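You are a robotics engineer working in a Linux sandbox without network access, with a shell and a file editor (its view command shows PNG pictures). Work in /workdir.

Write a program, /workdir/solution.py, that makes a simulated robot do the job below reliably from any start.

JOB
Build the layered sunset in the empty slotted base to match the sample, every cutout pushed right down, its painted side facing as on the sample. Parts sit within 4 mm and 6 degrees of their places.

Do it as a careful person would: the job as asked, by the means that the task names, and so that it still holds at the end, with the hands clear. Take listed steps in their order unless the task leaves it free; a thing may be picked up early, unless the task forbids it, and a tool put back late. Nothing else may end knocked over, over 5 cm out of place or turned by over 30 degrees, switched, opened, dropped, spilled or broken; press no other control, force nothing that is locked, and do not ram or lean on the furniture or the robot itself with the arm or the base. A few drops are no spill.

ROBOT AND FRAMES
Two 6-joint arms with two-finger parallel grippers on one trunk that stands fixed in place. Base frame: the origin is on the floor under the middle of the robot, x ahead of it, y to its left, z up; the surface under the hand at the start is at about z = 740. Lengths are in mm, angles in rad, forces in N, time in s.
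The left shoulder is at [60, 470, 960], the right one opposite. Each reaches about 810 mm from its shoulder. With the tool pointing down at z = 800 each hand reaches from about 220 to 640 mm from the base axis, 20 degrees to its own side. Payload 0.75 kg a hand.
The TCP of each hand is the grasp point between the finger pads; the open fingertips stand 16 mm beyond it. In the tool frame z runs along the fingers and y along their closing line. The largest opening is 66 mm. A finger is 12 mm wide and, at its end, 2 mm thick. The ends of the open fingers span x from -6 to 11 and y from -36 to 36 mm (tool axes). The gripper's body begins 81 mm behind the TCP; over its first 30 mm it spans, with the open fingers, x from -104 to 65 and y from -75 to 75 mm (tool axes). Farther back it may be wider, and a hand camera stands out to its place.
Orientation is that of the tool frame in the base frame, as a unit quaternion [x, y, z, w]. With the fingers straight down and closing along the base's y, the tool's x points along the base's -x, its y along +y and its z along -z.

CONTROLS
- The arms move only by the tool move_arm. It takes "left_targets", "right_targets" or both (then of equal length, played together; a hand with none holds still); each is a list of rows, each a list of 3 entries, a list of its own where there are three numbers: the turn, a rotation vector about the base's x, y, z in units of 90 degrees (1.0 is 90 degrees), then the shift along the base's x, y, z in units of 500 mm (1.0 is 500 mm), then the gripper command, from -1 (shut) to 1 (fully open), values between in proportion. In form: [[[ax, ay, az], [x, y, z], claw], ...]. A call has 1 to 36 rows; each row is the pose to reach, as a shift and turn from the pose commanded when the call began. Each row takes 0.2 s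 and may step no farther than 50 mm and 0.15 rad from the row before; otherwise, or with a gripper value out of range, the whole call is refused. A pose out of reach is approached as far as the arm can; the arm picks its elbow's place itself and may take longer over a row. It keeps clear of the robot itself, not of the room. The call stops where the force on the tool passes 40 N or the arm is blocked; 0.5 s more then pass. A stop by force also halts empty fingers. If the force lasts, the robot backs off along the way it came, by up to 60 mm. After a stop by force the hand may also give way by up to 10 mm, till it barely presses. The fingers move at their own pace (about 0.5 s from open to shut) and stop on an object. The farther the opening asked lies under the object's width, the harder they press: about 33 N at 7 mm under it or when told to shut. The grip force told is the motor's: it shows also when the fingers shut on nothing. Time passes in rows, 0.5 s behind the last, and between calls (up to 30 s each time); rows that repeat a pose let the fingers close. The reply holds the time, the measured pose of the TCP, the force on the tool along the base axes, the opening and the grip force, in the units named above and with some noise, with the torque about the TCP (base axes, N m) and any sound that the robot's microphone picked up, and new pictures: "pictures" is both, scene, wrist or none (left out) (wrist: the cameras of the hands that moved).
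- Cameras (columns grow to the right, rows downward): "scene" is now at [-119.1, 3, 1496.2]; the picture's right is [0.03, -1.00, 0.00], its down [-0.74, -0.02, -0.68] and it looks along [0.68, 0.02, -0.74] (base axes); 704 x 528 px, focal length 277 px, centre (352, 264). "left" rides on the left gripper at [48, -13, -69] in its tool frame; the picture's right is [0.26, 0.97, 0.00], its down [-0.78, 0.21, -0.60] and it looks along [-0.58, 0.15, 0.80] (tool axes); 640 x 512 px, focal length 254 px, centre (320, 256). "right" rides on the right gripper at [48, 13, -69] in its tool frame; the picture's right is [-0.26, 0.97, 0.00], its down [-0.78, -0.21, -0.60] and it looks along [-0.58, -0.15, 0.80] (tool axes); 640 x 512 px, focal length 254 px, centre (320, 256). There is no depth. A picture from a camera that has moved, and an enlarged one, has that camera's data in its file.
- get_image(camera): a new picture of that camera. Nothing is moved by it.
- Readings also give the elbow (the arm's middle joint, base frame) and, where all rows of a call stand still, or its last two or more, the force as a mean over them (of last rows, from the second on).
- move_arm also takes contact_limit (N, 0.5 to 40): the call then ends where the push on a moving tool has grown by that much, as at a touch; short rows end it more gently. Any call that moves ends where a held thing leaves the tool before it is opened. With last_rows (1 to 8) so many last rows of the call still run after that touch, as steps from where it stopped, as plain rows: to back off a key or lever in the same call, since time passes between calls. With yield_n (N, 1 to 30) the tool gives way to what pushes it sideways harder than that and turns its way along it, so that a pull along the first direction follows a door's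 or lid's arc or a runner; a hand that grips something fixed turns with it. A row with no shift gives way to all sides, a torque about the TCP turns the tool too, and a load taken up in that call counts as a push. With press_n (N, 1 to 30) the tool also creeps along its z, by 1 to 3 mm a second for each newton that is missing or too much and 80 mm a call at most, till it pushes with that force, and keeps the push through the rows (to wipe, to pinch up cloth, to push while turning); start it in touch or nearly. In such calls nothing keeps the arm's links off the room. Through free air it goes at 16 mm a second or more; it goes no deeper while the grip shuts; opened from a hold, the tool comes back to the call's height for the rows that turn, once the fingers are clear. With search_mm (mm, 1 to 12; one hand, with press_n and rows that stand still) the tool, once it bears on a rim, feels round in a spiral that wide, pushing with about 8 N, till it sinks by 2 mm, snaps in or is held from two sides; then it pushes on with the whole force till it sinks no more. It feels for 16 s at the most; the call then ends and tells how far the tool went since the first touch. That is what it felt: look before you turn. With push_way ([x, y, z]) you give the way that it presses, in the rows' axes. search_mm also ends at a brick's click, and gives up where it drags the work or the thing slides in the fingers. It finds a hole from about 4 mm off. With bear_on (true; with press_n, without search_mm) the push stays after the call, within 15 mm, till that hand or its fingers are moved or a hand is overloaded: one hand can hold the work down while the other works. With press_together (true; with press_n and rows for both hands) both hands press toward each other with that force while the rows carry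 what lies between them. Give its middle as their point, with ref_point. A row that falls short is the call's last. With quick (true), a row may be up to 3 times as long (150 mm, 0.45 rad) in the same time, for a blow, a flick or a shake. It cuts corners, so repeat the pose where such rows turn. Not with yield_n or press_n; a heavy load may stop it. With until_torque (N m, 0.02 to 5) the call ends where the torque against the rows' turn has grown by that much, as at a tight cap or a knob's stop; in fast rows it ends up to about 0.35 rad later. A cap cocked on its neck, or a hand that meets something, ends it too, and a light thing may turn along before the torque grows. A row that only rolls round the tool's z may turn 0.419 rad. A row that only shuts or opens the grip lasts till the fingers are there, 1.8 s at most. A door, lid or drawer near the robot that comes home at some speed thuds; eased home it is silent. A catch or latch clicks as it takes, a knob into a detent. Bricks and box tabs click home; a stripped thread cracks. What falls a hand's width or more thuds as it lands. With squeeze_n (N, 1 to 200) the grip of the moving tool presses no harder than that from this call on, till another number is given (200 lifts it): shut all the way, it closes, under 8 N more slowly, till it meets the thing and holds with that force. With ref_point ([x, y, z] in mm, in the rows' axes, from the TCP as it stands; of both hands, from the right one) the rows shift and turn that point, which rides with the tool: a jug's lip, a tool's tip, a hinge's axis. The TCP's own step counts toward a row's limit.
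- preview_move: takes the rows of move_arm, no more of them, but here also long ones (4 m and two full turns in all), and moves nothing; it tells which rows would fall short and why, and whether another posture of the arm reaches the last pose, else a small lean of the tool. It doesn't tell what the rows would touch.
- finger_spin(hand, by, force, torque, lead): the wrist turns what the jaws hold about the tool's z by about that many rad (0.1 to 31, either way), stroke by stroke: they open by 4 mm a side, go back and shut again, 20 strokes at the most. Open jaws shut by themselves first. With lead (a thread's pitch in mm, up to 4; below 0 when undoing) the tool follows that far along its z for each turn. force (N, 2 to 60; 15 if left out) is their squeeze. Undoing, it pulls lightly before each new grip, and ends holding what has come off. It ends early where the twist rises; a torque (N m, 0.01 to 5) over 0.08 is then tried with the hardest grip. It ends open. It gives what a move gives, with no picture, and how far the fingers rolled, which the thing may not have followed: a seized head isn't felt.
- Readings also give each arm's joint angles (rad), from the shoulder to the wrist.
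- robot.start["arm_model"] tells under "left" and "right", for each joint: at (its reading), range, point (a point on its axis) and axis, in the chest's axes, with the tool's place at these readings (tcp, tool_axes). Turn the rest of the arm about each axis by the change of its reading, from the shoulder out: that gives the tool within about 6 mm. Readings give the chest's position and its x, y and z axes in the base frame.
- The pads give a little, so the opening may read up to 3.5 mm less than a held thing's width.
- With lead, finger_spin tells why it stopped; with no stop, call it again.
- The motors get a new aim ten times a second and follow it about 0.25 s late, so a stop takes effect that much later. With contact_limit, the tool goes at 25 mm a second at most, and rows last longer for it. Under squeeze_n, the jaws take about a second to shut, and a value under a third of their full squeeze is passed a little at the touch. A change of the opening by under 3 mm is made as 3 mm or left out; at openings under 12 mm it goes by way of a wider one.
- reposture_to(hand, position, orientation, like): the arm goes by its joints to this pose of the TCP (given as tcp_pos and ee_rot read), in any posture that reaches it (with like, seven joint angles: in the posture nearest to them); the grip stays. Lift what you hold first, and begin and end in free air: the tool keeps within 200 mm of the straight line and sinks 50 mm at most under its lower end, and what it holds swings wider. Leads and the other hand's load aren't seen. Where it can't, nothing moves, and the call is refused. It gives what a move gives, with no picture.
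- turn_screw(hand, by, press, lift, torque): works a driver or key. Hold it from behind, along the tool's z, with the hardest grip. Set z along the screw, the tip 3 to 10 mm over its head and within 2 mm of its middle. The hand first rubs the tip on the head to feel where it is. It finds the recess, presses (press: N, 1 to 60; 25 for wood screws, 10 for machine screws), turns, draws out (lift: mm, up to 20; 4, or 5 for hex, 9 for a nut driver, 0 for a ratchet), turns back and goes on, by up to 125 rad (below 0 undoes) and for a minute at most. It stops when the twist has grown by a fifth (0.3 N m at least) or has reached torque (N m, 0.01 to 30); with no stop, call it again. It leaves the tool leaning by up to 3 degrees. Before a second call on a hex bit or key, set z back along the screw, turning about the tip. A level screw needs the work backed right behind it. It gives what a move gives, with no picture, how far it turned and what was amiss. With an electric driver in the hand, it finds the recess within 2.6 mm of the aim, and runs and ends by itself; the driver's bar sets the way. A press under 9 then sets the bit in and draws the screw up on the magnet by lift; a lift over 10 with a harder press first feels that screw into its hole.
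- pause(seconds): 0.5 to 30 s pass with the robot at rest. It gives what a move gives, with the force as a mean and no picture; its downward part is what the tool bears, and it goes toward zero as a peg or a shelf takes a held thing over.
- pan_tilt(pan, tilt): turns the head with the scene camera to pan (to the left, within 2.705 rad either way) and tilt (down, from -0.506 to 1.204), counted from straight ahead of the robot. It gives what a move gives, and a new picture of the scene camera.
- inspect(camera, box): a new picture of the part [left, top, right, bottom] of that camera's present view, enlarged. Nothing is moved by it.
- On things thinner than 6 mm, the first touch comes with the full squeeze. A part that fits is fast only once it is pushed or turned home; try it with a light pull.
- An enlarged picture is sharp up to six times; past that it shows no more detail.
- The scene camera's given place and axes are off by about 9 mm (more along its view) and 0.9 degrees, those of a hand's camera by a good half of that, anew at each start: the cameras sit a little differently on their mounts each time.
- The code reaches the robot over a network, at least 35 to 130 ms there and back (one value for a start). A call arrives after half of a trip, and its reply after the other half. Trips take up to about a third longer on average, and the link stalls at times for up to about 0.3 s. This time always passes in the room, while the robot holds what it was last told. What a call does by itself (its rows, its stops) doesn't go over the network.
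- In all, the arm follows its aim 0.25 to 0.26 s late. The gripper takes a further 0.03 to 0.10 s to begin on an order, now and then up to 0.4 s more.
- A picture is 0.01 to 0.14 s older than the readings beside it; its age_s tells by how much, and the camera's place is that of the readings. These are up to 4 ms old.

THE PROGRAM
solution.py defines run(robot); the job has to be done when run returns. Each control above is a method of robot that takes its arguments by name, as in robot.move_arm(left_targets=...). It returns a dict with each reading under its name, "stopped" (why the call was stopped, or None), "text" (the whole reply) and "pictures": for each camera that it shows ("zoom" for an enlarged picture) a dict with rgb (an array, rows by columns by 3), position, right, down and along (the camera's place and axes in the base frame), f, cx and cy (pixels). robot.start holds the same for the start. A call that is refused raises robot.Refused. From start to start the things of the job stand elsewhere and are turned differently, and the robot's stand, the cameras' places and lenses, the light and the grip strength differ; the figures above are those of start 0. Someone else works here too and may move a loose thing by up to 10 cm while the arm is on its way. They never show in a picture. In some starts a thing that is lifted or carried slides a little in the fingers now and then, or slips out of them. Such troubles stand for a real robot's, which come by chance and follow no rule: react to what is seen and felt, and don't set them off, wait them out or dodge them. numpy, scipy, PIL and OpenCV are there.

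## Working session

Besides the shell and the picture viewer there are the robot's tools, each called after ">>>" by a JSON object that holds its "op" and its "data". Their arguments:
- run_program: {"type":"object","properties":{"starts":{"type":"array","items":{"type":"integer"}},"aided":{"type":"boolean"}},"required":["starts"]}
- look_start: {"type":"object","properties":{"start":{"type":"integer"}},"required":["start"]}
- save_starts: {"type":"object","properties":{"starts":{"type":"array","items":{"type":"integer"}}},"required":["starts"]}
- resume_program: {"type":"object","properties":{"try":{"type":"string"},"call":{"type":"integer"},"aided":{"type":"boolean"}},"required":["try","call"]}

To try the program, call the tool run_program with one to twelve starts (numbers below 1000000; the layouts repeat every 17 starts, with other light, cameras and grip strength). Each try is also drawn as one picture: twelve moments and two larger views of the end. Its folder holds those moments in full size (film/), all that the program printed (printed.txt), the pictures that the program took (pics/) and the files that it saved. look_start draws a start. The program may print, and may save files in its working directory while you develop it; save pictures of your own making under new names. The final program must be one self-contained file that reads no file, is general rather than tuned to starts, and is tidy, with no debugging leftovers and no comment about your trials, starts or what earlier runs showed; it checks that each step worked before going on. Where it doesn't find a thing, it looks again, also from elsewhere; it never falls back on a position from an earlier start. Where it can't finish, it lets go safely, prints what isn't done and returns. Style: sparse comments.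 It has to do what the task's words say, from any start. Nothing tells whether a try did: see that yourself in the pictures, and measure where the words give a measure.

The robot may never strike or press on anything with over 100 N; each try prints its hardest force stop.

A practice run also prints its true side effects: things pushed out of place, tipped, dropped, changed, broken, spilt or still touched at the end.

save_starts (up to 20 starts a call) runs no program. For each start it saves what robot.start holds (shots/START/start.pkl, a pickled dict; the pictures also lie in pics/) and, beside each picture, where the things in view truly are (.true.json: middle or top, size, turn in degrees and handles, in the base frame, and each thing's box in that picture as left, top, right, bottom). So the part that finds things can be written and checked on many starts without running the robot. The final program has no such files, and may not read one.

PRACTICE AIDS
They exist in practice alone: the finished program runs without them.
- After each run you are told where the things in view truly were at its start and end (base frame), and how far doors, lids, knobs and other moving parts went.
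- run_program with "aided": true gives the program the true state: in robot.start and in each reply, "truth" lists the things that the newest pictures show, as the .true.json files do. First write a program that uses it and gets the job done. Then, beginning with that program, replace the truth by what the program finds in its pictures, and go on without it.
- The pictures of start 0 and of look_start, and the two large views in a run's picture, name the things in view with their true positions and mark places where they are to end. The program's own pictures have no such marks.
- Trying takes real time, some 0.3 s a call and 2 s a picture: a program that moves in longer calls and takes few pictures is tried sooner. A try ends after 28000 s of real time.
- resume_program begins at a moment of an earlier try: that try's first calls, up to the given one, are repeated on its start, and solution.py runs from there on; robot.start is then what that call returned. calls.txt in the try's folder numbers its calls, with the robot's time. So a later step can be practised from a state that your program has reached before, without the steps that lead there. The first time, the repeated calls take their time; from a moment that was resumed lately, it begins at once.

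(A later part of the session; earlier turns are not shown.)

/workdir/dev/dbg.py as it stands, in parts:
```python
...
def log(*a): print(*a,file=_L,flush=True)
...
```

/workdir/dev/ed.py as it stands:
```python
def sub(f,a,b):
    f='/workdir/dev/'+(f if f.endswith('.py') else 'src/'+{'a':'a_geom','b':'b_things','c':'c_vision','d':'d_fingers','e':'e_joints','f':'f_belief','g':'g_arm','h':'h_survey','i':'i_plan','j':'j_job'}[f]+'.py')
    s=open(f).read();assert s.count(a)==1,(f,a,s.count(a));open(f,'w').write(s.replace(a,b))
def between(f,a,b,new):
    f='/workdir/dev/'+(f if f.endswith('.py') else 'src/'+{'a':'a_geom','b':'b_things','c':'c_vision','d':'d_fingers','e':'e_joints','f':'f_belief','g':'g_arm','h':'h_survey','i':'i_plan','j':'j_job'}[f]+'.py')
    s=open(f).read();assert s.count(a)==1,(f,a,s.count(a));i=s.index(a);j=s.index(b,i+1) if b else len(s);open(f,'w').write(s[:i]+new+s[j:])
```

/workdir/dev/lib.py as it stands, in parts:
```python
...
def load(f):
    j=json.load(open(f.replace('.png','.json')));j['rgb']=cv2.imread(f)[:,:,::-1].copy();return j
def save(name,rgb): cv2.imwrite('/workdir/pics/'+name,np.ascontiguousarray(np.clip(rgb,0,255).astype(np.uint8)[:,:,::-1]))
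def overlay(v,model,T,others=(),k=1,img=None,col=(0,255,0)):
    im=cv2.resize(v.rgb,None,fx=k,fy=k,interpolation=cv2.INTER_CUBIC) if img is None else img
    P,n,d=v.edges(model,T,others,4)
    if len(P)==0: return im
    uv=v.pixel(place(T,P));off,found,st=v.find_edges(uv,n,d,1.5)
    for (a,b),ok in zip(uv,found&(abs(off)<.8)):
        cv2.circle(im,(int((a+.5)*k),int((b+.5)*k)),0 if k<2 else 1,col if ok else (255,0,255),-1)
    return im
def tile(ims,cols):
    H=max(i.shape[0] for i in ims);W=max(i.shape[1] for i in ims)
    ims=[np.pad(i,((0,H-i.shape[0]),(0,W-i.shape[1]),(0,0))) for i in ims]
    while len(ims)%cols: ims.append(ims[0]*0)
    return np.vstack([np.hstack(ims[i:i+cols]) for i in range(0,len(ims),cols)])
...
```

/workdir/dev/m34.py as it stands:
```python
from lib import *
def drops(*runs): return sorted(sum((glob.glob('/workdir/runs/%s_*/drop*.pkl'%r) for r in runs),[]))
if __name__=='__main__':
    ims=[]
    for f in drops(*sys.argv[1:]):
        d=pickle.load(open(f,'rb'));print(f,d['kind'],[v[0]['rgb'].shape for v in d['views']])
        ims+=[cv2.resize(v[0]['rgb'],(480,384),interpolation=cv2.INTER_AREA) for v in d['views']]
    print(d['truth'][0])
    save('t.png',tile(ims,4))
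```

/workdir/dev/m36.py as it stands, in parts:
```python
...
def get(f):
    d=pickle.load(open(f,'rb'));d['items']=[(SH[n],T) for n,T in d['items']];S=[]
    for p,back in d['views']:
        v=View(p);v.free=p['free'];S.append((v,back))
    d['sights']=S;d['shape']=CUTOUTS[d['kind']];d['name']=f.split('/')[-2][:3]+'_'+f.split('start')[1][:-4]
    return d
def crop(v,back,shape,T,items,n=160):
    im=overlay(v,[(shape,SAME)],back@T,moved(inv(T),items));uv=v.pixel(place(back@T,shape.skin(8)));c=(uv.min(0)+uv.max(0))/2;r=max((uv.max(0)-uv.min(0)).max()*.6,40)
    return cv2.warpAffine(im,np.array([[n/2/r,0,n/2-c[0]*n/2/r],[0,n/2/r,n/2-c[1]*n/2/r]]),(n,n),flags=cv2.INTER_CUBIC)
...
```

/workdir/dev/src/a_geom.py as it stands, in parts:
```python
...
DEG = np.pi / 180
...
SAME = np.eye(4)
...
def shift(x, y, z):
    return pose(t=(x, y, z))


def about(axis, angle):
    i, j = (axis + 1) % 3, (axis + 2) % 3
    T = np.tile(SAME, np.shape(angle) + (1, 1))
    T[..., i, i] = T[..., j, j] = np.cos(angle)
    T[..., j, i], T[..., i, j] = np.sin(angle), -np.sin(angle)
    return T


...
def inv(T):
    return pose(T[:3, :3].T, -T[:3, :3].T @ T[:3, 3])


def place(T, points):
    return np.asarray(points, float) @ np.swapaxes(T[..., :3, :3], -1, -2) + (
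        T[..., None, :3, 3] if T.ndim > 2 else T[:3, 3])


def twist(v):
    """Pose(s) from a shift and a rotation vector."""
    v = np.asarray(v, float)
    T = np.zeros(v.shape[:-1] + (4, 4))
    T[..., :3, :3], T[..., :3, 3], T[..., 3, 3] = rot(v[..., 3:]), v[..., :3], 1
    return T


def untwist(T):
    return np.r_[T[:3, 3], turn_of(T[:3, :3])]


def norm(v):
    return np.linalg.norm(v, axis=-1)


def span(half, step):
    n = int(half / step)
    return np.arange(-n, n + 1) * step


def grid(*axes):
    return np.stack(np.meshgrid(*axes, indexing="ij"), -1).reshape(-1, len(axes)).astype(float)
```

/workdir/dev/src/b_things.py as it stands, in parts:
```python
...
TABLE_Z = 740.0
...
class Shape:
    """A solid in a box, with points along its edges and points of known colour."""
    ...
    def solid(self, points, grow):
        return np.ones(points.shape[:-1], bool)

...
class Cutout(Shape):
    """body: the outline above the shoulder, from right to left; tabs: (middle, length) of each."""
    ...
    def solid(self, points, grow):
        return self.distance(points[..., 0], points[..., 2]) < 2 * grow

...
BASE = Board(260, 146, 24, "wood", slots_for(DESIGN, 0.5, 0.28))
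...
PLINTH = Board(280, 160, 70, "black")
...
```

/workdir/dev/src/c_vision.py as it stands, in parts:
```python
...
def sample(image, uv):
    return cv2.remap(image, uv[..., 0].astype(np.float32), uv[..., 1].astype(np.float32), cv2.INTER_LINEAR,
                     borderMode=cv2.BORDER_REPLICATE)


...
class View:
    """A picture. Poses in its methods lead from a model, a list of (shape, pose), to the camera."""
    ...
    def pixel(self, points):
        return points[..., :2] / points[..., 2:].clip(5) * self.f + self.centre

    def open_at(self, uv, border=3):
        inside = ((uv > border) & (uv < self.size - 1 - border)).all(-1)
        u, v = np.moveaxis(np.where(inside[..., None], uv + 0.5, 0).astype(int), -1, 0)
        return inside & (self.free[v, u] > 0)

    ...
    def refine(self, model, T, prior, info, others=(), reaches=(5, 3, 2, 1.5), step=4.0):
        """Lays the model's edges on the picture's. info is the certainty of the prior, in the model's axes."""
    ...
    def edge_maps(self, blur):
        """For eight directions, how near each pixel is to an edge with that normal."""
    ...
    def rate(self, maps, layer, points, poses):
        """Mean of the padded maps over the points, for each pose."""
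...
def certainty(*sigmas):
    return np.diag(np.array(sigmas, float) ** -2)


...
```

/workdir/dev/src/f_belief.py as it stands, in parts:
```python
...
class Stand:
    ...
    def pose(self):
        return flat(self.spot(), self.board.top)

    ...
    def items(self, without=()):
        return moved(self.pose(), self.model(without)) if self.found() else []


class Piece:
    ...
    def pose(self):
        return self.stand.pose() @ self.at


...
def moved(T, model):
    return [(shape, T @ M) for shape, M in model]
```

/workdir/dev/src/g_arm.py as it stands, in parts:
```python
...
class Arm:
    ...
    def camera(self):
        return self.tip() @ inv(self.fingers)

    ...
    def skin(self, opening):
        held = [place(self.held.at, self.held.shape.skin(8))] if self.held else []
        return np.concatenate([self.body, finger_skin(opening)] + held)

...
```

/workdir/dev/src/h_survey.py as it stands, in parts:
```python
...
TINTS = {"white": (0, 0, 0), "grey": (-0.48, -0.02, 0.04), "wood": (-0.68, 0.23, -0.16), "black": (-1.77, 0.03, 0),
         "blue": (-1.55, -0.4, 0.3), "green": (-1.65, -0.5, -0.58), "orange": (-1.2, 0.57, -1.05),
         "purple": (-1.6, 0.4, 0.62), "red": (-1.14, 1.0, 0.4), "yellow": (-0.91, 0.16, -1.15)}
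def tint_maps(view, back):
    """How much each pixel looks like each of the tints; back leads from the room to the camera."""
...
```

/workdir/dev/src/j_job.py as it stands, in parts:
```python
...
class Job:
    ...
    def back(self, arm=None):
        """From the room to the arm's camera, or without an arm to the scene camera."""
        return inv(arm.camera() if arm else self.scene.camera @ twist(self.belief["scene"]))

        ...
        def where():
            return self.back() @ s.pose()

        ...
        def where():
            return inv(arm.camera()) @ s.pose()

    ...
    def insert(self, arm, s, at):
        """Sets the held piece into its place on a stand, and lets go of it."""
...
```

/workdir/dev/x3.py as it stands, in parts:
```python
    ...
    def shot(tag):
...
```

View /workdir/pics/t.png

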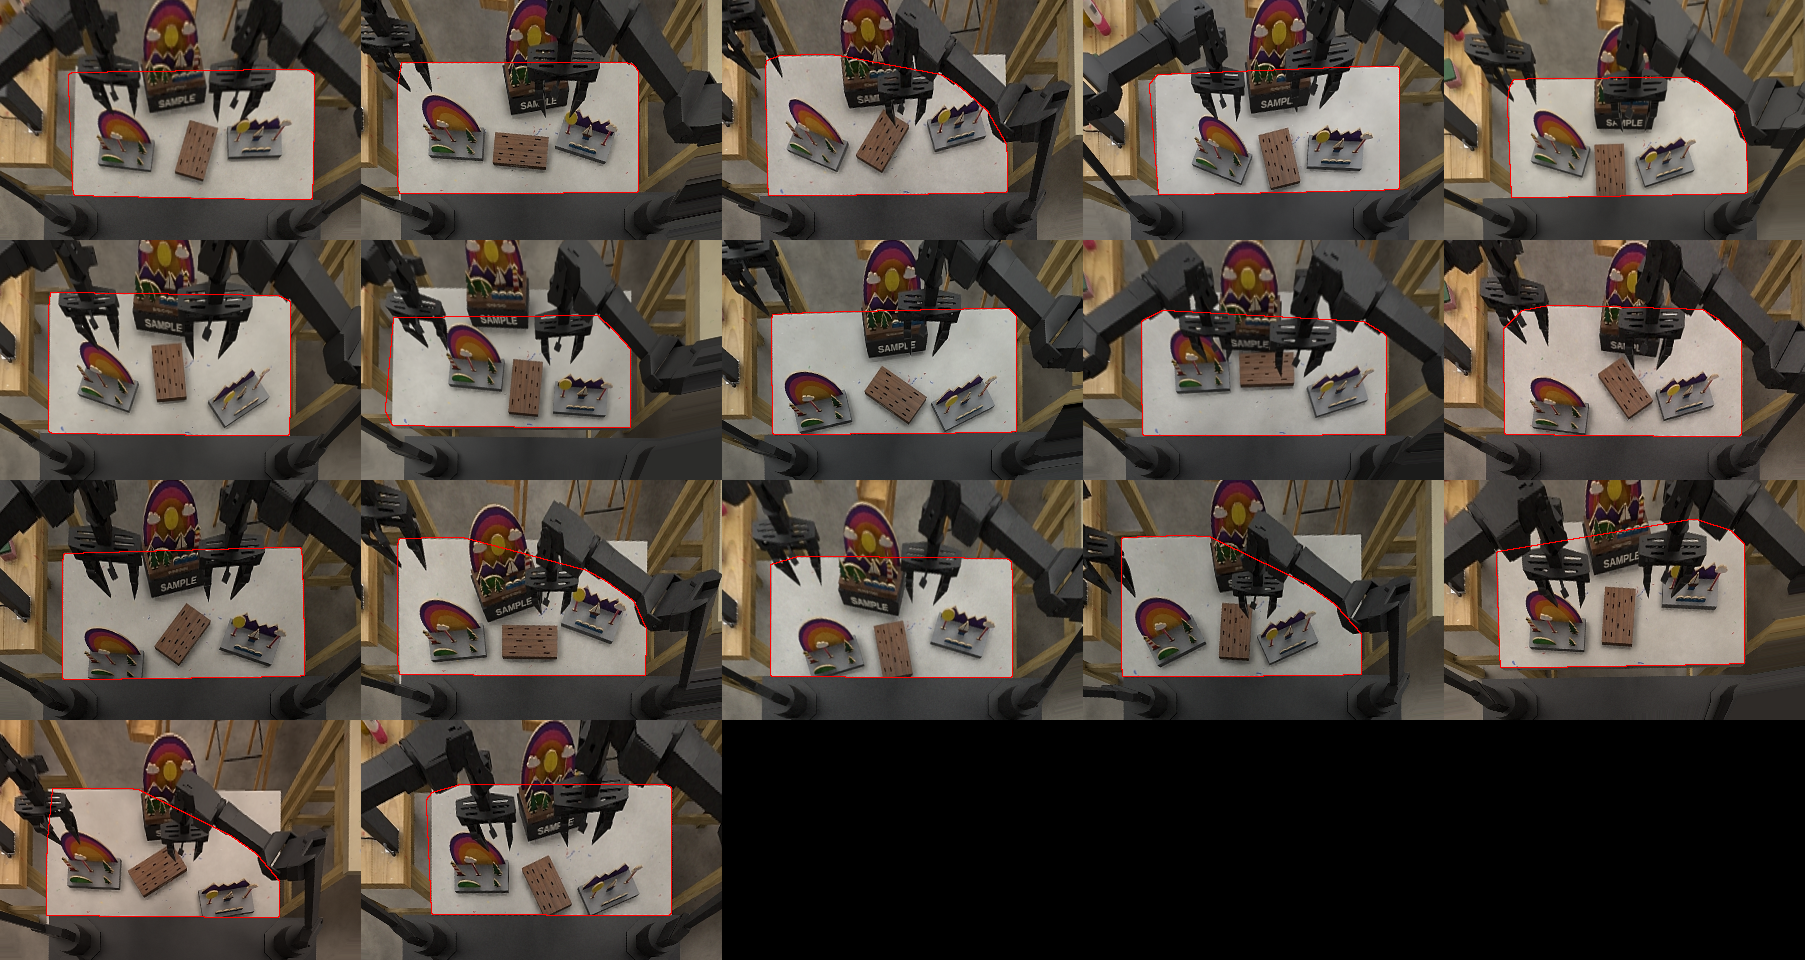

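```bash
cd /workdir/dev; cat > l1.py <<'E'
CELLS = grid(np.arange(0, 1200, 5), span(900, 5), [TABLE_Z]).reshape(240, -1, 3)


def tints(view, back):
    """Log brightness, red less green, and blue less green, against the table; back leads from the room to the camera."""
    seen = place(back, CELLS[50:140:2, 80:280:2].reshape(-1, 3))
    uv = view.pixel(seen)
    pixels = sample(view.rgb, uv[view.open_at(uv) & (seen[:, 2] > 5)][None])[0]
    white = np.median(pixels[pixels.sum(1) >= np.percentile(pixels.sum(1), 60)], 0)
    r, g, b = np.moveaxis(np.log((cv2.GaussianBlur(view.rgb, (0, 0), 0.8) + 8) / (white + 8)), 2, 0)
    return np.dstack([(r + g + b) / 3, r - g, b - g])


def table_top(view, back, maps):
    white = sample(maps[0], view.pixel(place(back, CELLS)) + 1) > 0.25
    parts = cv2.connectedComponents(cv2.morphologyEx(white.astype(np.uint8), cv2.MORPH_OPEN, np.ones((5, 5))))[1]
    main = np.isin(parts, 1 + np.flatnonzero(np.bincount(parts[60:130, 90:270].ravel())[1:] > 100)).astype(np.uint8)
    return cv2.fillConvexPoly(main, cv2.convexHull(cv2.findNonZero(main)), 1)


def cover(view, back, items):
    """The pixels in which any of the items is."""
    mask = np.zeros_like(view.free)
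    for shape, T in items:
        if isinstance(shape, Cutout):
            rings = [np.insert(shape.outline, 1, y, axis=1) for y in (-3, -1, 1, 3)]
        else:
            rings = [shape.skin(999), grid(*zip(shape.low, shape.high))]
        for ring in rings:
            seen = place(back @ T, ring)
            if seen[:, 2].min() > 20:
                uv = view.pixel(seen).round().astype(np.int32)
                cv2.fillPoly(mask, [uv if isinstance(shape, Cutout) else cv2.convexHull(uv)], 1)
    return cv2.dilate(mask, np.ones((7, 7), np.uint8)) > 0


class Clues:
    """What a view shows on the table besides the known things."""

    def __init__(self, view, back, table, items):
        self.view, self.back, self.tints = view, back, tints(view, back)
        rays = np.dstack([*np.meshgrid(*(np.arange(n) - c for n, c in zip(view.size, view.centre))),
                          np.full(view.free.shape, view.f)]) @ back[:3, :3]
        eye = inv(back)[:3, 3]
        spots = eye + rays * (TABLE_Z - eye[2]) / rays[..., 2:].clip(None, -1)
        known = cover(view, back, [item for item in items if isinstance(item[0], Cutout) or item[0] is PLINTH])
        free = (sample(table, ((spots - CELLS[0, 0]) / 5)[..., 1::-1]) > 0) & ~known & (view.free > 0)
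        light, red, blue = np.moveaxis(self.tints, 2, 0)
        colour = np.hypot(red, blue)
        brown = np.hypot(red - 0.23, blue + 0.16) + 0.5 * (light + 0.5).clip(0)
        colour = np.where(cover(view, back, [item for item in items if item[0] is BASE]), np.minimum(colour, brown), colour)
        self.evidence = np.interp(colour, (0.12, 0.26), (-0.3, 1)) * free
        self.sums = np.pad(np.pad(self.evidence, 1).cumsum(1), ((0,0),(1,0))).astype(np.float32)
E
cat > m38.py <<'E'
from m36 import *
def table_of(f):
    g=sorted(glob.glob(os.path.dirname(f)+'/pics/*_scene.png'))[0];v=View(load(g));b=inv(v.camera);return table_top(v,b,tint_maps(v,b))
if __name__=='__main__':
  ims=[]
  for f in drops('034','035')[int(sys.argv[1])::int(sys.argv[2])]:
    d=get(f);tb=table_of(f)
    for v,b in d['sights'][:2]:
        c=Clues(v,b,tb,d['items']);e=c.evidence
        im=v.rgb.copy();im[e==0]*=.35;im[e>.3]=(0,255,0);ims.append(cv2.resize(im,(400,300),interpolation=cv2.INTER_AREA))
  save('t.png',tile(ims,4))
E
python3 m38.py 0 3
```

```text
(no output)
```

View /workdir/pics/t.png

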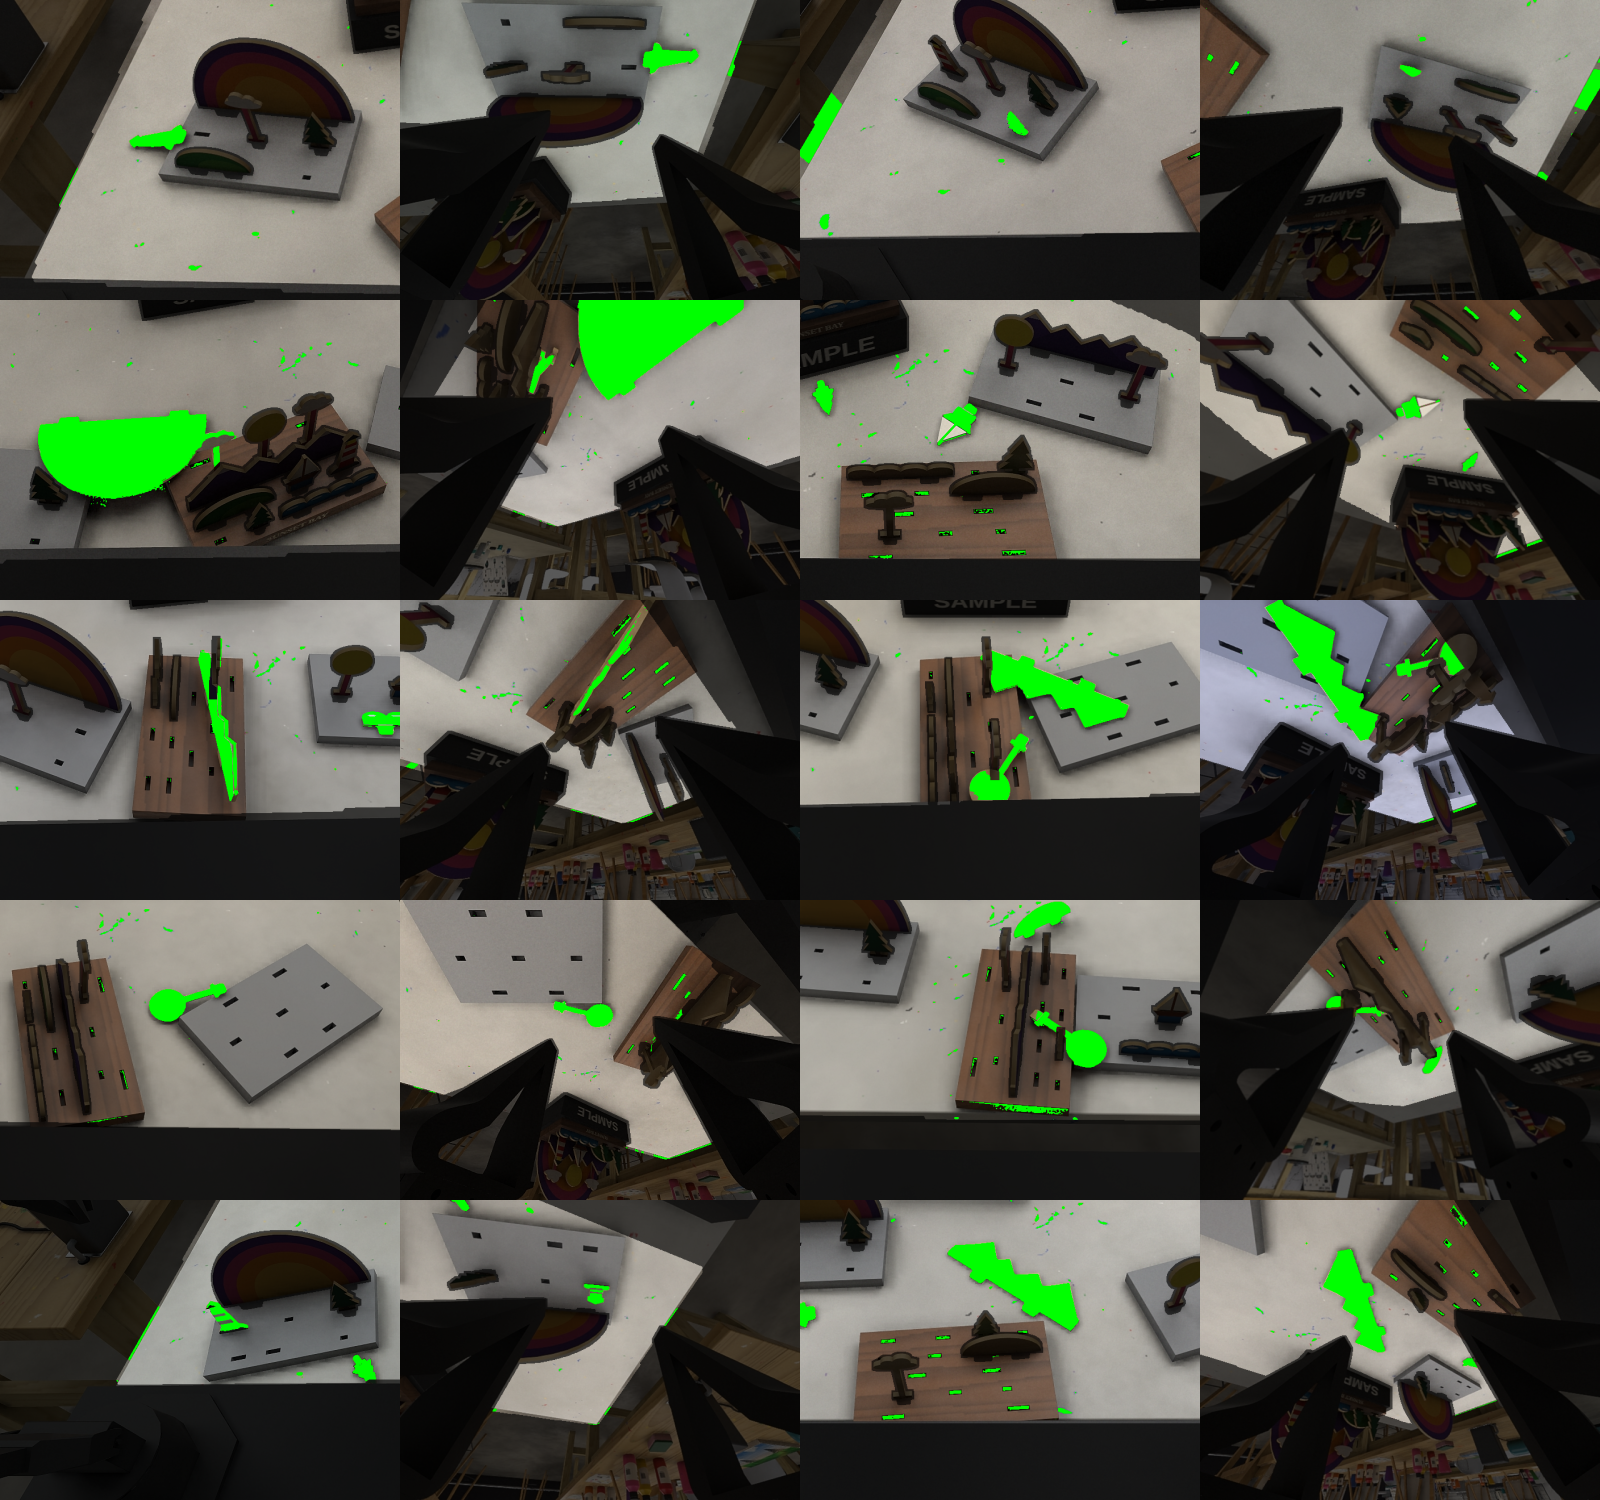

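```bash
cd /workdir/dev; python3 - <<'E'
from ed import *
between('l1.py','def cover','','''def cover(view, back, items):
    """The pixels in or beside any of the items."""
    mask = np.zeros_like(view.free)
    for shape, T in items:
        for ring in shape.rings():
            seen = place(back @ T, ring)
            if seen[:, 2].min() > 20:
                cv2.fillPoly(mask, [view.pixel(seen).round().astype(np.int32)], 1)
    return cv2.dilate(mask, np.ones((7, 7), np.uint8)) > 0


class Clues:
    """What a view shows on the table besides the known things."""

    def __init__(self, view, back, table, items):
        self.view, self.back, self.tints = view, back, tints(view, back)
        columns, rows = np.meshgrid(*(np.arange(n) - c for n, c in zip(view.size, view.centre)))
        eye, rays = inv(back)[:3, 3], np.dstack([columns, rows, 0 * rows + view.f]) @ back[:3, :3]
        spots = eye + rays * (TABLE_Z - eye[2]) / rays[..., 2:].clip(None, -1)
        self.free = (sample(table, ((spots - CELLS[0, 0]) / 5)[..., 1::-1]) > 0) & (view.free > 0)
        self.free &= ~cover(view, back, [item for item in items if item[0] is PLINTH or isinstance(item[0], Cutout)])
        light, red, blue = np.moveaxis(self.tints, 2, 0)
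        colour, not_brown = np.hypot(red, blue), np.hypot(red - 0.23, blue + 0.16) + 0.5 * (light + 0.5).clip(0)
        on_base = cover(view, back, [item for item in items if item[0] is BASE])
        colour = np.where(on_base, np.minimum(colour, not_brown), colour)
        self.coloured = np.pad(np.interp(colour, (0.12, 0.26), (-0.3, 1)) * self.free, 1).cumsum(1).astype(np.float32)

    def match(self, ring, poses, blur):
        """How much colour lies within the ring at each pose, and with a blur also how much of it lies on edges."""
        view, (rows, cols), scores = self.view, self.coloured.shape, []
        scale = view.f / norm(place(self.back, poses[:, :3, 3].mean(0)))
        edges = blur and ((view.edge_maps(int(np.clip(blur * scale, 2, 8))) - 0.12) * np.pad(self.free, 1)).ravel()
        for u, v in view.project(ring, self.back @ poses):
            du, dv = np.diff(u), np.diff(v)
            u, v = u[:, 1:] - du / 2, v[:, 1:] - dv / 2
            cell = v.clip(0, rows - 1).astype(np.int32) * cols + u.clip(0, cols - 1).astype(np.int32)
            scores.append((self.coloured.ravel()[cell] * dv).sum(1) * np.sign((u * dv).sum(1)) * 0.1 / scale ** 2)
            if blur:
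                layer = (np.arctan2(du, -dv) * np.float32(8 / np.pi) + 16.5).astype(np.int32) & 7
                scores[-1] += (edges[cell + layer * rows * cols] * np.hypot(du, dv)).sum(1) / scale
        return np.concatenate(scores)

    def paint(self, shape, T):
        """Positive if the face that this view shows at that pose has the colours expected of it."""
        eye, total = inv(self.back @ T)[:3, 3], 0.0
        for x, y, z, colour in shape.colours:
            uv = self.view.pixel(place(self.back @ T, [(x, np.copysign(y, eye[1]), z)]))
            if self.view.open_at(uv)[0] and self.free[int(uv[0, 1]), int(uv[0, 0])]:
                tint = sample(self.tints, uv[None])[0, 0, 1:]
                total += np.clip(norm(tint - TINTS[colour][1:]) - norm(tint - PLY), -0.5, 0.5) * eye[1] / norm(eye)
        return total


def seek(shape, clues, point, radius):
    """The likeliest pose of a cutout that has come to rest within about the radius of the point."""
    rng, n = np.random.default_rng(0), 200000
    middle, size = shift(*(shape.low + shape.high) / 2), norm(shape.high - shape.low) / 2
    coarse, fine = (place(inv(middle), shape.ring(count)) for count in (40, 100))
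    tilts = rng.uniform(0, np.pi / 4, n) * rng.integers(0, 3, n) + rng.choice([-np.pi / 2, np.pi / 2], n)
    poses = about(2, rng.uniform(0, 2 * np.pi, n)) @ about(0, tilts) @ about(1, rng.uniform(0, 2 * np.pi, n))
    poses[:, :2, 3] = point[:2] + rng.normal(size=(n, 2)) * radius / 2
    poses[:, 2, 3] = TABLE_Z + rng.choice([3, 25], n) - (poses[:, 2, :3] @ coarse.T).min(1)
    scores = sum(c.match(coarse, poses, 0) for c in clues)
    for keep, step in ((2000, size / 4), (1000, size / 6), (500, size / 9), (250, size / 14), (120, 3), (60, 2), (30, 2)):
        poses = poses[np.argsort(-scores)[:keep]]
        for _ in range(3):
            moves = rng.normal(size=(keep, 20, 6)) * np.repeat([1, 1.5 / size], 3) * np.linspace(0, step, 20)[:, None]
            near = np.repeat(poses, 20, 0) @ twist(moves.reshape(-1, 6))
            near[:, 2, 3] = near[:, 2, 3].clip(TABLE_Z - (near[:, 2, :3] @ coarse.T).min(1))
            scores = sum(c.match(*((coarse, near, 0) if keep > 500 else (fine, near, step))) for c in clues)
            scores = scores.reshape(keep, 20)
            poses, scores = near[np.arange(keep) * 20 + scores.argmax(1)], scores.max(1)
    T = poses[scores.argmax()] @ inv(middle)
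    return T @ about(2, np.pi * (sum(c.paint(shape, T) for c in clues) < 0)),scores.max(),sum(c.paint(shape, T) for c in clues)


def refine_jointly(shots, T, prior, info):
    """Refines a pose by several (view, pose before its camera of the common frame, model, others)."""
    for reach in (4, 3, 2, 1.5, 1.5):
        fits = [view.refine(model, back @ T, back @ T, 3 * info, others, (reach,), 3.0) for view, back, model, others in shots]
        pull = sum((f.info + 3 * info) @ untwist(inv(shot[1] @ T) @ f.T) for f, shot in zip(fits, shots) if f.count)
        pull = pull + info @ untwist(inv(T) @ prior)
        T = T @ twist(np.linalg.solve(sum(f.info for f in fits if f.count) + info, pull))
    return T, fits

PLY=(0.13,-0.36)
def _project(self, points, poses):
    K = np.array([[self.f, 0, self.centre[0] + 1.5], [0, self.f, self.centre[1] + 1.5], [0, 0, 1]])
    P, points = (K @ poses[:, :3]).astype(np.float32), np.c_[points, np.ones(len(points))].T.astype(np.float32)
    for k in range(0, len(P), 1000):
        u, v, w = np.moveaxis(P[k:k + 1000] @ points, 1, 0)
        yield u / w.clip(5), v / w.clip(5)
View.project=_project
def _ring(self,count):
    closed = np.r_[self.outline, self.outline[:1]]
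    along = np.r_[0, np.cumsum(norm(np.diff(closed, axis=0)))]
    t = np.linspace(0, along[-1], count + 1)
    return np.c_[np.interp(t, along, closed[:, 0]), 0 * t, np.interp(t, along, closed[:, 1])]
Cutout.ring=_ring
Cutout.rings=lambda self:[np.insert(self.outline, 1, y, axis=1) for y in (-3, -1, 1, 3)]
Shape.rings=lambda self:[grid(*zip(self.low, self.high))[list(face)] for face in ((1, 3, 7, 5), (0, 1, 3, 2), (4, 5, 7, 6), (0, 1, 5, 4), (2, 3, 7, 6))]
''')
E
cat > m39.py <<'E'
from m38 import *
ims=[]
for dd in sorted(sum((glob.glob('/workdir/runs/%s_*'%r) for r in sys.argv[1].split(',')),[]))[int(sys.argv[2])::int(sys.argv[3])]:
    extra=[]
    for f in sorted(glob.glob(dd+'/drop*.pkl')):
        d=get(f);sh=d['shape'];tb=cv2.erode(table_of(f),np.ones((5,5)));t=time.time();items=d['items']+extra
        C=[Clues(v,b,tb,items) for v,b in d['sights'][:int(sys.argv[4])]]
        T,sc,pa=seek(sh,C,d['spot'],200)
        T,fits=refine_jointly([(c.view,c.back,[(sh,SAME)],moved(inv(T),items)) for c in C],T,T,certainty(4,4,4,.1,.1,.1))
        c=place(T,(sh.low+sh.high)/2)
        tr=sorted([(norm(np.array(x['centre'])-c),x['tilt'],x['centre']) for x in d['truth'] if d['kind'].split()[-1] in x['name']])[:1]
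        area=abs(cv2.contourArea(sh.outline.astype(np.float32)))
        print('%-14s %-10s %.0fs score %5.0f per %.2f paint %4.1f'%(d['name'],d['kind'],time.time()-t,sc,sc/area*10,pa),c.round(),'tilt %.0f'%(np.arccos(T[2,2])/DEG),[('%.0f'%a,b) for a,b,_ in tr],' '.join('%.2f/%d'%(x.share,x.count) for x in fits),flush=True)
        ims+=[crop(v,b,sh,T,items) for v,b in d['sights'][:3]]
        if tr and tr[0][0]<15: extra.append((sh,T));np.save(f[:-4]+'.npy',T)
save('t%s.png'%sys.argv[2],tile(ims,9))
E
export OMP_NUM_THREADS=1; (python3 m39.py 034,035 0 2 3 > a.txt & python3 m39.py 034,035 1 2 3 > b.txt; wait); cat a.txt b.txt
```

```text
034_0/drop0    lighthouse 3s score  1118 per 5.73 paint -2.4 [435. 438. 756.] tilt 105 [('6', 105)] 0.88/128 0.88/126 0.74/70
034_0/drop1    sailboat   2s score   446 per 2.14 paint -2.1 [ 503. -354.  794.] tilt 22 [('7', 22)] 0.93/152 0.80/102 0.82/94
034_2/drop0    short pine 3s score   245 per 2.52 paint  0.1 [483. 525. 765.] tilt 62 [('214', 0)] 0.64/34 0.67/33 0.36/9
034_2/drop1    cloud      3s score   229 per 1.29 paint  0.0 [507. -20. 802.] tilt 7 [('360', 6)] 0.00/0 0.00/0 0.00/0
035_11/drop0   short pine 2s score   617 per 6.34 paint  2.6 [465. 124. 744.] tilt 90 [('5', 90)] 0.94/107 0.87/79 0.93/143
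035_11/drop1   sailboat   2s score   623 per 2.99 paint  2.6 [415. -69. 743.] tilt 90 [('5', 90)] 0.96/143 0.80/102 0.78/87
035_11/drop2   lighthouse 2s score   454 per 2.33 paint -1.9 [369. 694. 753.] tilt 117 [('192', 18)] 0.38/65 0.48/44 0.00/0
035_4/drop0    mountain   3s score  3938 per 3.45 paint 17.9 [ 380. -116.  766.] tilt 90 [('4', 89)] 0.83/277 0.90/226 0.82/253
035_4/drop1    sun        3s score   910 per 3.06 paint  2.8 [244. -41. 774.] tilt 96 [('4', 96)] 0.92/145 0.78/134 0.95/154
035_4/drop2    sky        3s score  8461 per 2.92 paint -4.1 [486. 243. 934.] tilt 24 [('259', 52)] 0.00/0 0.00/0 0.17/16
035_6/drop0    hill       3s score   540 per 1.37 paint  1.4 [595. -18. 767.] tilt 0 [('7', 0)] 0.98/124 0.92/56 0.00/0
035_6/drop1    sun        3s score   639 per 2.15 paint -2.9 [368. -48. 768.] tilt 94 [('6', 94)] 0.90/162 0.72/46 0.71/20
035_6/drop2    tall pine  3s score   303 per 1.76 paint  0.0 [396. 197. 802.] tilt 44 [('236', 0)] 0.42/46 0.54/55 0.00/0
035_8/drop0    lighthouse 4s score  1092 per 5.60 paint -2.6 [377. 310. 743.] tilt 90 [('2', 90)] 0.92/165 0.97/120 0.98/118
035_8/drop1    mountain   4s score  7770 per 6.80 paint -3.5 [270. -62. 975.] tilt 99 [('294', 90)] 0.15/69 0.14/23 0.27/38
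035_8/drop2    sun        4s score  1270 per 4.27 paint  6.6 [428. -35. 778.] tilt 114 [('143', 90)] 0.18/35 0.20/20 0.16/28
034_1/drop0    short pine 2s score   542 per 5.57 paint  0.7 [509. 362. 846.] tilt 132 [('87', 0)] 0.10/6 0.11/11 0.11/18
035_10/drop0   cloud      3s score   247 per 1.39 paint  0.0 [216. -65. 800.] tilt 123 [('128', 0)] 0.47/86 0.20/14 0.39/58
035_10/drop1   sky        3s score  7934 per 2.74 paint -19.0 [341. 160. 766.] tilt 74 [('5', 74)] 0.93/348 0.98/170 0.99/134
035_10/drop2   tall pine  3s score   256 per 1.49 paint  0.0 [668. 164. 758.] tilt 77 [('377', 99)] 0.00/0 0.41/19 0.00/0
035_3/drop0    wave       2s score  1464 per 4.72 paint  7.7 [ 351. -332.  763.] tilt 89 [('2', 90)] 0.91/197 0.82/146 0.84/125
035_3/drop1    mountain   3s score  2401 per 2.10 paint -0.0 [ 52.  62. 995.] tilt 74 [('368', 7)] 0.06/17 0.00/0 0.00/0
035_3/drop2    sailboat   2s score   922 per 4.43 paint  2.2 [ 372. -107.  762.] tilt 64 [('3', 63)] 0.93/138 0.81/116 0.91/100
035_5/drop0    sailboat   2s score   209 per 1.00 paint -0.0 [209. -39. 783.] tilt 29 [] 0.30/34 0.38/21 0.45/37
035_5/drop1    sun        2s score  1157 per 3.89 paint -6.6 [ 412. -157.  755.] tilt 101 [('5', 101)] 0.94/162 0.95/121 0.94/136
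035_5/drop2    cloud      2s score   337 per 1.90 paint  1.0 [282. -44. 814.] tilt 20 [('5', 19)] 0.92/147 0.86/130 0.92/110
035_7/drop0    short pine 2s score   388 per 3.99 paint  2.1 [240. 263. 743.] tilt 90 [('1', 90)] 0.86/120 0.96/123 0.88/74
035_7/drop1    lighthouse 2s score   380 per 1.95 paint -0.9 [306. 486. 794.] tilt 0 [('1', 0)] 0.93/105 0.84/70 0.89/76
035_7/drop2    mountain   4s score  4894 per 4.29 paint  0.0 [ 199. -237. 1029.] tilt 72 [('377', 22)] 0.00/0 0.00/0 0.00/0
```

```bash
cd /workdir/dev; python3 - <<'E'
from ed import *
between('l1.py','        self.coloured =','    def paint','''        self.coloured = np.pad(np.interp(colour, (0.12, 0.26), (-0.3, 1)) * self.free, 1).astype(np.float32)
        self.sums = self.coloured.cumsum(1)

    def match(self, ring, poses, blur):
        """How much colour lies on and within the ring at each pose; with a blur, edges count as well."""
        view, (rows, cols), scores = self.view, self.coloured.shape, []
        scale = view.f / norm(place(self.back, poses[:, :3, 3].mean(0)))
        lines = np.tile(2 * self.coloured, (8, 1, 1))
        if blur:
            lines += EW * (view.edge_maps(int(np.clip(blur * scale, 2, 8))) - 0.12) * np.pad(self.free, 1)
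        for u, v in view.project(ring, self.back @ poses):
            du, dv = np.diff(u), np.diff(v)
            u, v = u[:, 1:] - du / 2, v[:, 1:] - dv / 2
            cell = v.clip(0, rows - 1).astype(np.int32) * cols + u.clip(0, cols - 1).astype(np.int32)
            layer = (np.arctan2(du, -dv) * np.float32(8 / np.pi) + 16.5).astype(np.int32) & 7
            scores.append((self.sums.ravel()[cell] * dv).sum(1) * np.sign((u * dv).sum(1)) / scale
                          + (lines.ravel()[cell + layer * rows * cols] * np.hypot(du, dv)).sum(1))
        return np.concatenate(scores) / scale

''')
sub('l1.py',"""            near[:, 2, 3] = near[:, 2, 3].clip(TABLE_Z - (near[:, 2, :3] @ coarse.T).min(1))
""","""            resting = TABLE_Z - (near[:, 2, :3] @ coarse.T).min(1)
            near[:, 2, 3] = near[:, 2, 3].clip(resting, resting + 45)
""")
sub('l1.py','PLY=','EW=6\nPLY=')
E
export OMP_NUM_THREADS=1; (python3 m39.py 034,035 0 2 3 > a.txt & python3 m39.py 034,035 1 2 3 > b.txt; wait); cat a.txt b.txt
```

```text
034_0/drop0    lighthouse 5s score 10884 per 55.84 paint -2.4 [435. 438. 756.] tilt 105 [('6', 105)] 0.89/128 0.87/125 0.73/68
034_0/drop1    sailboat   5s score  4056 per 19.48 paint -1.9 [ 503. -354.  794.] tilt 22 [('7', 22)] 0.93/155 0.75/96 0.81/96
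034_2/drop0    short pine 5s score  2640 per 27.15 paint  0.9 [374. 346. 779.] tilt 0 [('4', 0)] 0.90/76 0.73/57 0.84/58
034_2/drop1    cloud      7s score  2711 per 15.26 paint  0.2 [ 507. -112.  804.] tilt 43 [('268', 6)] 0.41/31 0.00/0 0.00/0
035_11/drop0   short pine 5s score  6385 per 65.67 paint  2.5 [465. 124. 744.] tilt 90 [('5', 90)] 0.94/107 0.88/78 0.92/141
035_11/drop1   sailboat   5s score  5445 per 26.16 paint  2.6 [415. -69. 743.] tilt 90 [('5', 90)] 0.96/143 0.79/100 0.78/87
035_11/drop2   lighthouse 5s score  4400 per 22.57 paint -1.8 [363. 688. 759.] tilt 111 [('185', 18)] 0.32/51 0.27/28 0.00/0
035_4/drop0    mountain   6s score 38029 per 33.30 paint 17.9 [ 380. -116.  766.] tilt 90 [('4', 89)] 0.85/262 0.89/219 0.84/226
035_4/drop1    sun        6s score  8057 per 27.09 paint  2.7 [244. -41. 774.] tilt 96 [('4', 96)] 0.88/146 0.77/132 0.91/156
035_4/drop2    sky        6s score 77936 per 26.92 paint -9.2 [482. 255. 900.] tilt 73 [('248', 52)] 0.04/5 0.06/5 0.20/16
035_6/drop0    hill       5s score  5087 per 12.93 paint -1.4 [595. -18. 767.] tilt 0 [('7', 0)] 0.98/129 0.93/57 0.00/0
035_6/drop1    sun        5s score  6258 per 21.04 paint  2.9 [368. -48. 768.] tilt 94 [('6', 94)] 0.90/158 0.76/50 0.82/27
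035_6/drop2    tall pine  5s score  2363 per 13.74 paint  0.0 [559.  74. 811.] tilt 33 [('236', 0)] 0.00/0 0.15/6 0.00/0
035_8/drop0    lighthouse 5s score 10771 per 55.26 paint  2.6 [377. 310. 743.] tilt 90 [('2', 90)] 0.92/165 0.97/120 0.98/118
035_8/drop1    mountain   5s score 45217 per 39.59 paint 19.6 [451. -37. 743.] tilt 90 [('3', 90)] 0.98/332 0.76/207 0.94/272
035_8/drop2    sun        4s score 12857 per 43.22 paint -6.6 [ 453. -171.  743.] tilt 90 [('2', 90)] 0.96/167 0.89/99 0.94/119
034_1/drop0    short pine 4s score  5813 per 59.78 paint  0.6 [527. 346. 809.] tilt 39 [('76', 0)] 0.23/9 0.31/11 0.10/4
035_10/drop0   cloud      6s score  1852 per 10.42 paint -0.2 [302.  28. 808.] tilt 0 [('3', 0)] 1.00/124 0.85/104 0.92/90
035_10/drop1   sky        6s score 78152 per 26.99 paint 19.4 [341. 160. 766.] tilt 74 [('5', 74)] 0.96/333 0.97/169 0.99/134
035_10/drop2   tall pine  6s score  2475 per 14.39 paint  0.6 [582. 220. 818.] tilt 168 [('290', 99)] 0.00/0 0.22/22 0.00/0
035_3/drop0    wave       5s score 14553 per 46.88 paint  7.6 [ 351. -332.  763.] tilt 89 [('2', 90)] 0.91/197 0.82/146 0.83/124
035_3/drop1    mountain   4s score 16949 per 14.84 paint  2.2 [ 328. -273.  894.] tilt 84 [('236', 7)] 0.11/28 0.00/0 0.00/0
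035_3/drop2    sailboat   5s score  8918 per 42.84 paint  2.1 [ 372. -107.  762.] tilt 64 [('3', 63)] 0.93/138 0.81/116 0.90/99
035_5/drop0    sailboat   6s score  1273 per 6.12 paint  0.0 [ 43.  86. 803.] tilt 30 [] 0.00/0 0.00/0 0.00/0
035_5/drop1    sun        6s score 11308 per 38.01 paint  6.4 [ 412. -157.  755.] tilt 101 [('5', 101)] 0.95/165 0.95/122 0.93/136
035_5/drop2    cloud      4s score  2994 per 16.85 paint  0.9 [282. -44. 814.] tilt 19 [('5', 19)] 0.91/148 0.83/128 0.91/108
035_7/drop0    short pine 4s score  4021 per 41.35 paint  1.7 [240. 263. 743.] tilt 90 [('1', 90)] 0.87/119 0.96/124 0.88/72
035_7/drop1    lighthouse 4s score  3750 per 19.24 paint  0.8 [306. 486. 794.] tilt 0 [('1', 0)] 0.94/106 0.86/72 0.89/76
035_7/drop2    mountain   4s score 44658 per 39.10 paint -2.9 [ 347. -188.  898.] tilt 88 [('256', 22)] 0.04/10 0.00/0 0.31/5
```

```bash
cd /workdir/dev; python3 - <<'E'
from ed import *
between('l1.py','        self.coloured =','    def paint','''        self.coloured = np.pad(np.interp(colour, (0.12, 0.26), (-0.3, 1)) * self.free, 1).astype(np.float32)

    def colour(self, points, poses):
        """How much colour there is at a cutout's points, at each pose."""
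        seen = self.back @ poses
        facing = abs((seen[:, :3, 1] * seen[:, :3, 3]).sum(1)) / norm(seen[:, :3, 3])
        return self.view.rate(self.coloured[None], 0, points, seen) * (facing + 0.25)

    def edges(self, ring, poses, blur):
        """How well the ring lies on edges, at each pose."""
        view, (rows, cols), scores = self.view, self.coloured.shape, []
        scale = view.f / norm(place(self.back, poses[:, :3, 3].mean(0)))
        maps = (view.edge_maps(int(np.clip(blur * scale, 2, 8))) - 0.12) * np.pad(self.free, 1)
        for u, v in view.project(ring, self.back @ poses):
            du, dv = np.diff(u), np.diff(v)
            u, v = u[:, 1:] - du / 2, v[:, 1:] - dv / 2
            cell = v.clip(0, rows - 1).astype(np.int32) * cols + u.clip(0, cols - 1).astype(np.int32)
            layer = (np.arctan2(du, -dv) * np.float32(8 / np.pi) + 16.5).astype(np.int32) & 7
            scores.append((maps.ravel()[cell + layer * rows * cols] * np.hypot(du, dv)).sum(1))
        return np.concatenate(scores) / scale / norm(np.diff(ring, axis=0)).sum()

''')
between('l1.py','def seek','def refine_jointly','''def seek(shape, clues, point, radius):
    """The likeliest pose of a cutout that has come to rest within about the radius of the point."""
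    rng, n = np.random.default_rng(0), 200000
    middle, size = shift(*(shape.low + shape.high) / 2), norm(shape.high - shape.low) / 2
    inside = rng.uniform(shape.low, shape.high, (2000, 3))
    inside, ring = place(inv(middle), inside[shape.solid(inside, 0)][:250]), place(inv(middle), shape.ring(100))

    def resting(poses):
        return TABLE_Z + 2 - (poses[:, 2, :3] @ ring[::3].T).min(1)

    tilts = rng.uniform(0, np.pi / 4, n) * rng.integers(0, 3, n) + rng.choice([-np.pi / 2, np.pi / 2], n)
    poses = about(2, rng.uniform(0, 2 * np.pi, n)) @ about(0, tilts) @ about(1, rng.uniform(0, 2 * np.pi, n))
    poses[:, :3, 3] = np.c_[point[:2] + rng.normal(size=(n, 2)) * radius / 2, resting(poses) + rng.choice([0, 22], n)]
    scores = sum(c.colour(inside[:50], poses) for c in clues)
    for keep, step in ((2000, size / 4), (1000, size / 6), (500, size / 9), (250, size / 14), (120, 3), (60, 2), (30, 2)):
        poses = poses[np.argsort(-scores)[:keep]]
        for _ in range(3):
            moves = rng.normal(size=(keep, 20, 6)) * np.repeat([1, 1.5 / size], 3) * np.linspace(0, step, 20)[:, None]
            near = np.repeat(poses, 20, 0) @ twist(moves.reshape(-1, 6))
            near[:, 2, 3] = near[:, 2, 3].clip(resting(near) - 2, resting(near) + 45)
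            scores = sum(c.colour(inside[:80], near) if keep > 500 else c.colour(inside, near) + EW * c.edges(ring, near, step)
                         for c in clues).reshape(keep, 20)
            poses, scores = near[np.arange(keep) * 20 + scores.argmax(1)], scores.max(1)
    T = poses[scores.argmax()] @ inv(middle)
    return T @ about(2, np.pi * (sum(c.paint(shape, T) for c in clues) < 0)),scores.max(),sum(c.paint(shape, T) for c in clues)


''')
sub('l1.py','EW=6','EW=2')
sub('m39.py',"score %5.0f per %.2f paint %4.1f'%(d['name'],d['kind'],time.time()-t,sc,sc/area*10,pa)","score %.2f paint %4.1f'%(d['name'],d['kind'],time.time()-t,sc,pa)")
sub('m39.py',"        if tr and tr[0][0]<15:","        if tr and tr[0][0]>15:\n            for q in C:\n                im=overlay(q.view,[(sh,SAME)],q.back@T,col=(255,0,255));e=q.coloured[1:-1,1:-1];im[e==0]*=.5;im[e>.3]=im[e>.3]*.5+(0,120,0);bad.append(cv2.resize(im,(480,384),interpolation=cv2.INTER_AREA))\n        if tr and tr[0][0]<15:")
sub('m39.py',"ims=[]","ims=[];bad=[]")
open('m39.py','a').write("if bad: save('bad%s.png'%sys.argv[2],tile(bad,int(sys.argv[4])))\n")
E
export OMP_NUM_THREADS=1; (python3 m39.py 034,035 0 2 3 > a.txt & python3 m39.py 034,035 1 2 3 > b.txt; wait); cat a.txt b.txt
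```

```text
034_0/drop0    lighthouse 4s score 5.33 paint -2.4 [435. 438. 756.] tilt 105 [('6', 105)] 0.88/128 0.87/124 0.74/70
034_0/drop1    sailboat   3s score 2.09 paint  1.0 [ 499. -351.  780.] tilt 25 [('14', 22)] 0.31/37 0.57/47 0.27/22
034_2/drop0    short pine 3s score 2.50 paint  0.6 [374. 346. 779.] tilt 0 [('4', 0)] 0.91/73 0.75/56 0.86/55
034_2/drop1    cloud      4s score 1.54 paint -0.5 [ 565. -372.  805.] tilt 7 [('4', 6)] 0.96/162 0.90/128 0.95/107
035_11/drop0   short pine 4s score 5.05 paint  2.6 [465. 124. 744.] tilt 90 [('5', 90)] 0.93/106 0.90/79 0.93/142
035_11/drop1   sailboat   4s score 3.61 paint  2.6 [415. -69. 743.] tilt 90 [('5', 90)] 0.97/144 0.80/101 0.77/88
035_11/drop2   lighthouse 4s score 1.91 paint -1.7 [369. 692. 754.] tilt 80 [('189', 18)] 0.35/59 0.34/32 0.00/0
035_4/drop0    mountain   4s score 5.38 paint 17.9 [ 380. -116.  766.] tilt 90 [('4', 89)] 0.84/282 0.90/225 0.81/252
035_4/drop1    sun        4s score 3.83 paint  2.7 [244. -41. 774.] tilt 96 [('4', 96)] 0.91/144 0.79/136 0.91/154
035_4/drop2    sky        4s score 3.98 paint -15.1 [325.  97. 792.] tilt 52 [('5', 52)] 0.96/681 0.97/503 0.96/493
035_6/drop0    hill       4s score 2.56 paint  1.3 [595. -18. 767.] tilt 0 [('7', 0)] 0.98/134 0.95/58 0.00/0
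035_6/drop1    sun        4s score 3.14 paint -2.9 [368. -48. 768.] tilt 94 [('6', 94)] 0.91/159 0.75/46 0.86/19
035_6/drop2    tall pine  4s score 1.60 paint  0.6 [317.  90. 779.] tilt 120 [('127', 0)] 0.35/34 0.39/59 0.23/47
035_8/drop0    lighthouse 3s score 5.91 paint -2.6 [377. 310. 743.] tilt 90 [('2', 90)] 0.92/165 0.97/120 0.98/118
035_8/drop1    mountain   3s score 5.73 paint 19.5 [451. -37. 743.] tilt 90 [('3', 90)] 0.98/332 0.76/207 0.94/272
035_8/drop2    sun        3s score 6.05 paint -6.5 [ 453. -171.  743.] tilt 90 [('2', 90)] 0.96/167 0.89/99 0.94/119
034_1/drop0    short pine 5s score 2.80 paint  0.8 [386. 258. 773.] tilt 0 [('4', 0)] 0.92/107 0.72/58 0.96/67
035_10/drop0   cloud      3s score 1.46 paint -0.1 [299.  28. 808.] tilt 5 [('6', 0)] 0.71/86 0.59/68 0.71/67
035_10/drop1   sky        4s score 4.19 paint 18.9 [341. 160. 766.] tilt 74 [('5', 74)] 0.95/339 0.97/170 0.99/134
035_10/drop2   tall pine  4s score 1.24 paint  0.0 [291. 207. 786.] tilt 99 [('4', 99)] 0.92/166 0.76/109 0.73/109
035_3/drop0    wave       4s score 5.96 paint -7.7 [ 351. -332.  763.] tilt 89 [('2', 90)] 0.91/197 0.83/147 0.84/125
035_3/drop1    mountain   4s score 2.05 paint  4.7 [348. -57. 806.] tilt 7 [('4', 7)] 0.98/307 0.98/238 0.94/245
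035_3/drop2    sailboat   4s score 5.37 paint  2.1 [ 372. -107.  762.] tilt 64 [('3', 63)] 0.93/139 0.82/117 0.91/100
035_5/drop0    sailboat   4s score 0.80 paint  0.0 [274.  12. 781.] tilt 63 [] 0.30/31 0.62/38 0.36/21
035_5/drop1    sun        4s score 5.53 paint  6.3 [ 412. -157.  755.] tilt 101 [('5', 101)] 0.94/168 0.92/122 0.93/136
035_5/drop2    cloud      4s score 2.25 paint  1.0 [282. -44. 814.] tilt 20 [('5', 19)] 0.92/146 0.86/127 0.90/112
035_7/drop0    short pine 4s score 3.30 paint -2.0 [240. 263. 744.] tilt 90 [('1', 90)] 0.88/120 0.95/122 0.86/71
035_7/drop1    lighthouse 4s score 2.52 paint  1.0 [306. 486. 794.] tilt 0 [('1', 0)] 0.93/106 0.86/72 0.91/78
035_7/drop2    mountain   3s score 3.02 paint  6.2 [301.  43. 798.] tilt 28 [('2', 22)] 0.64/201 0.57/168 0.62/161
```

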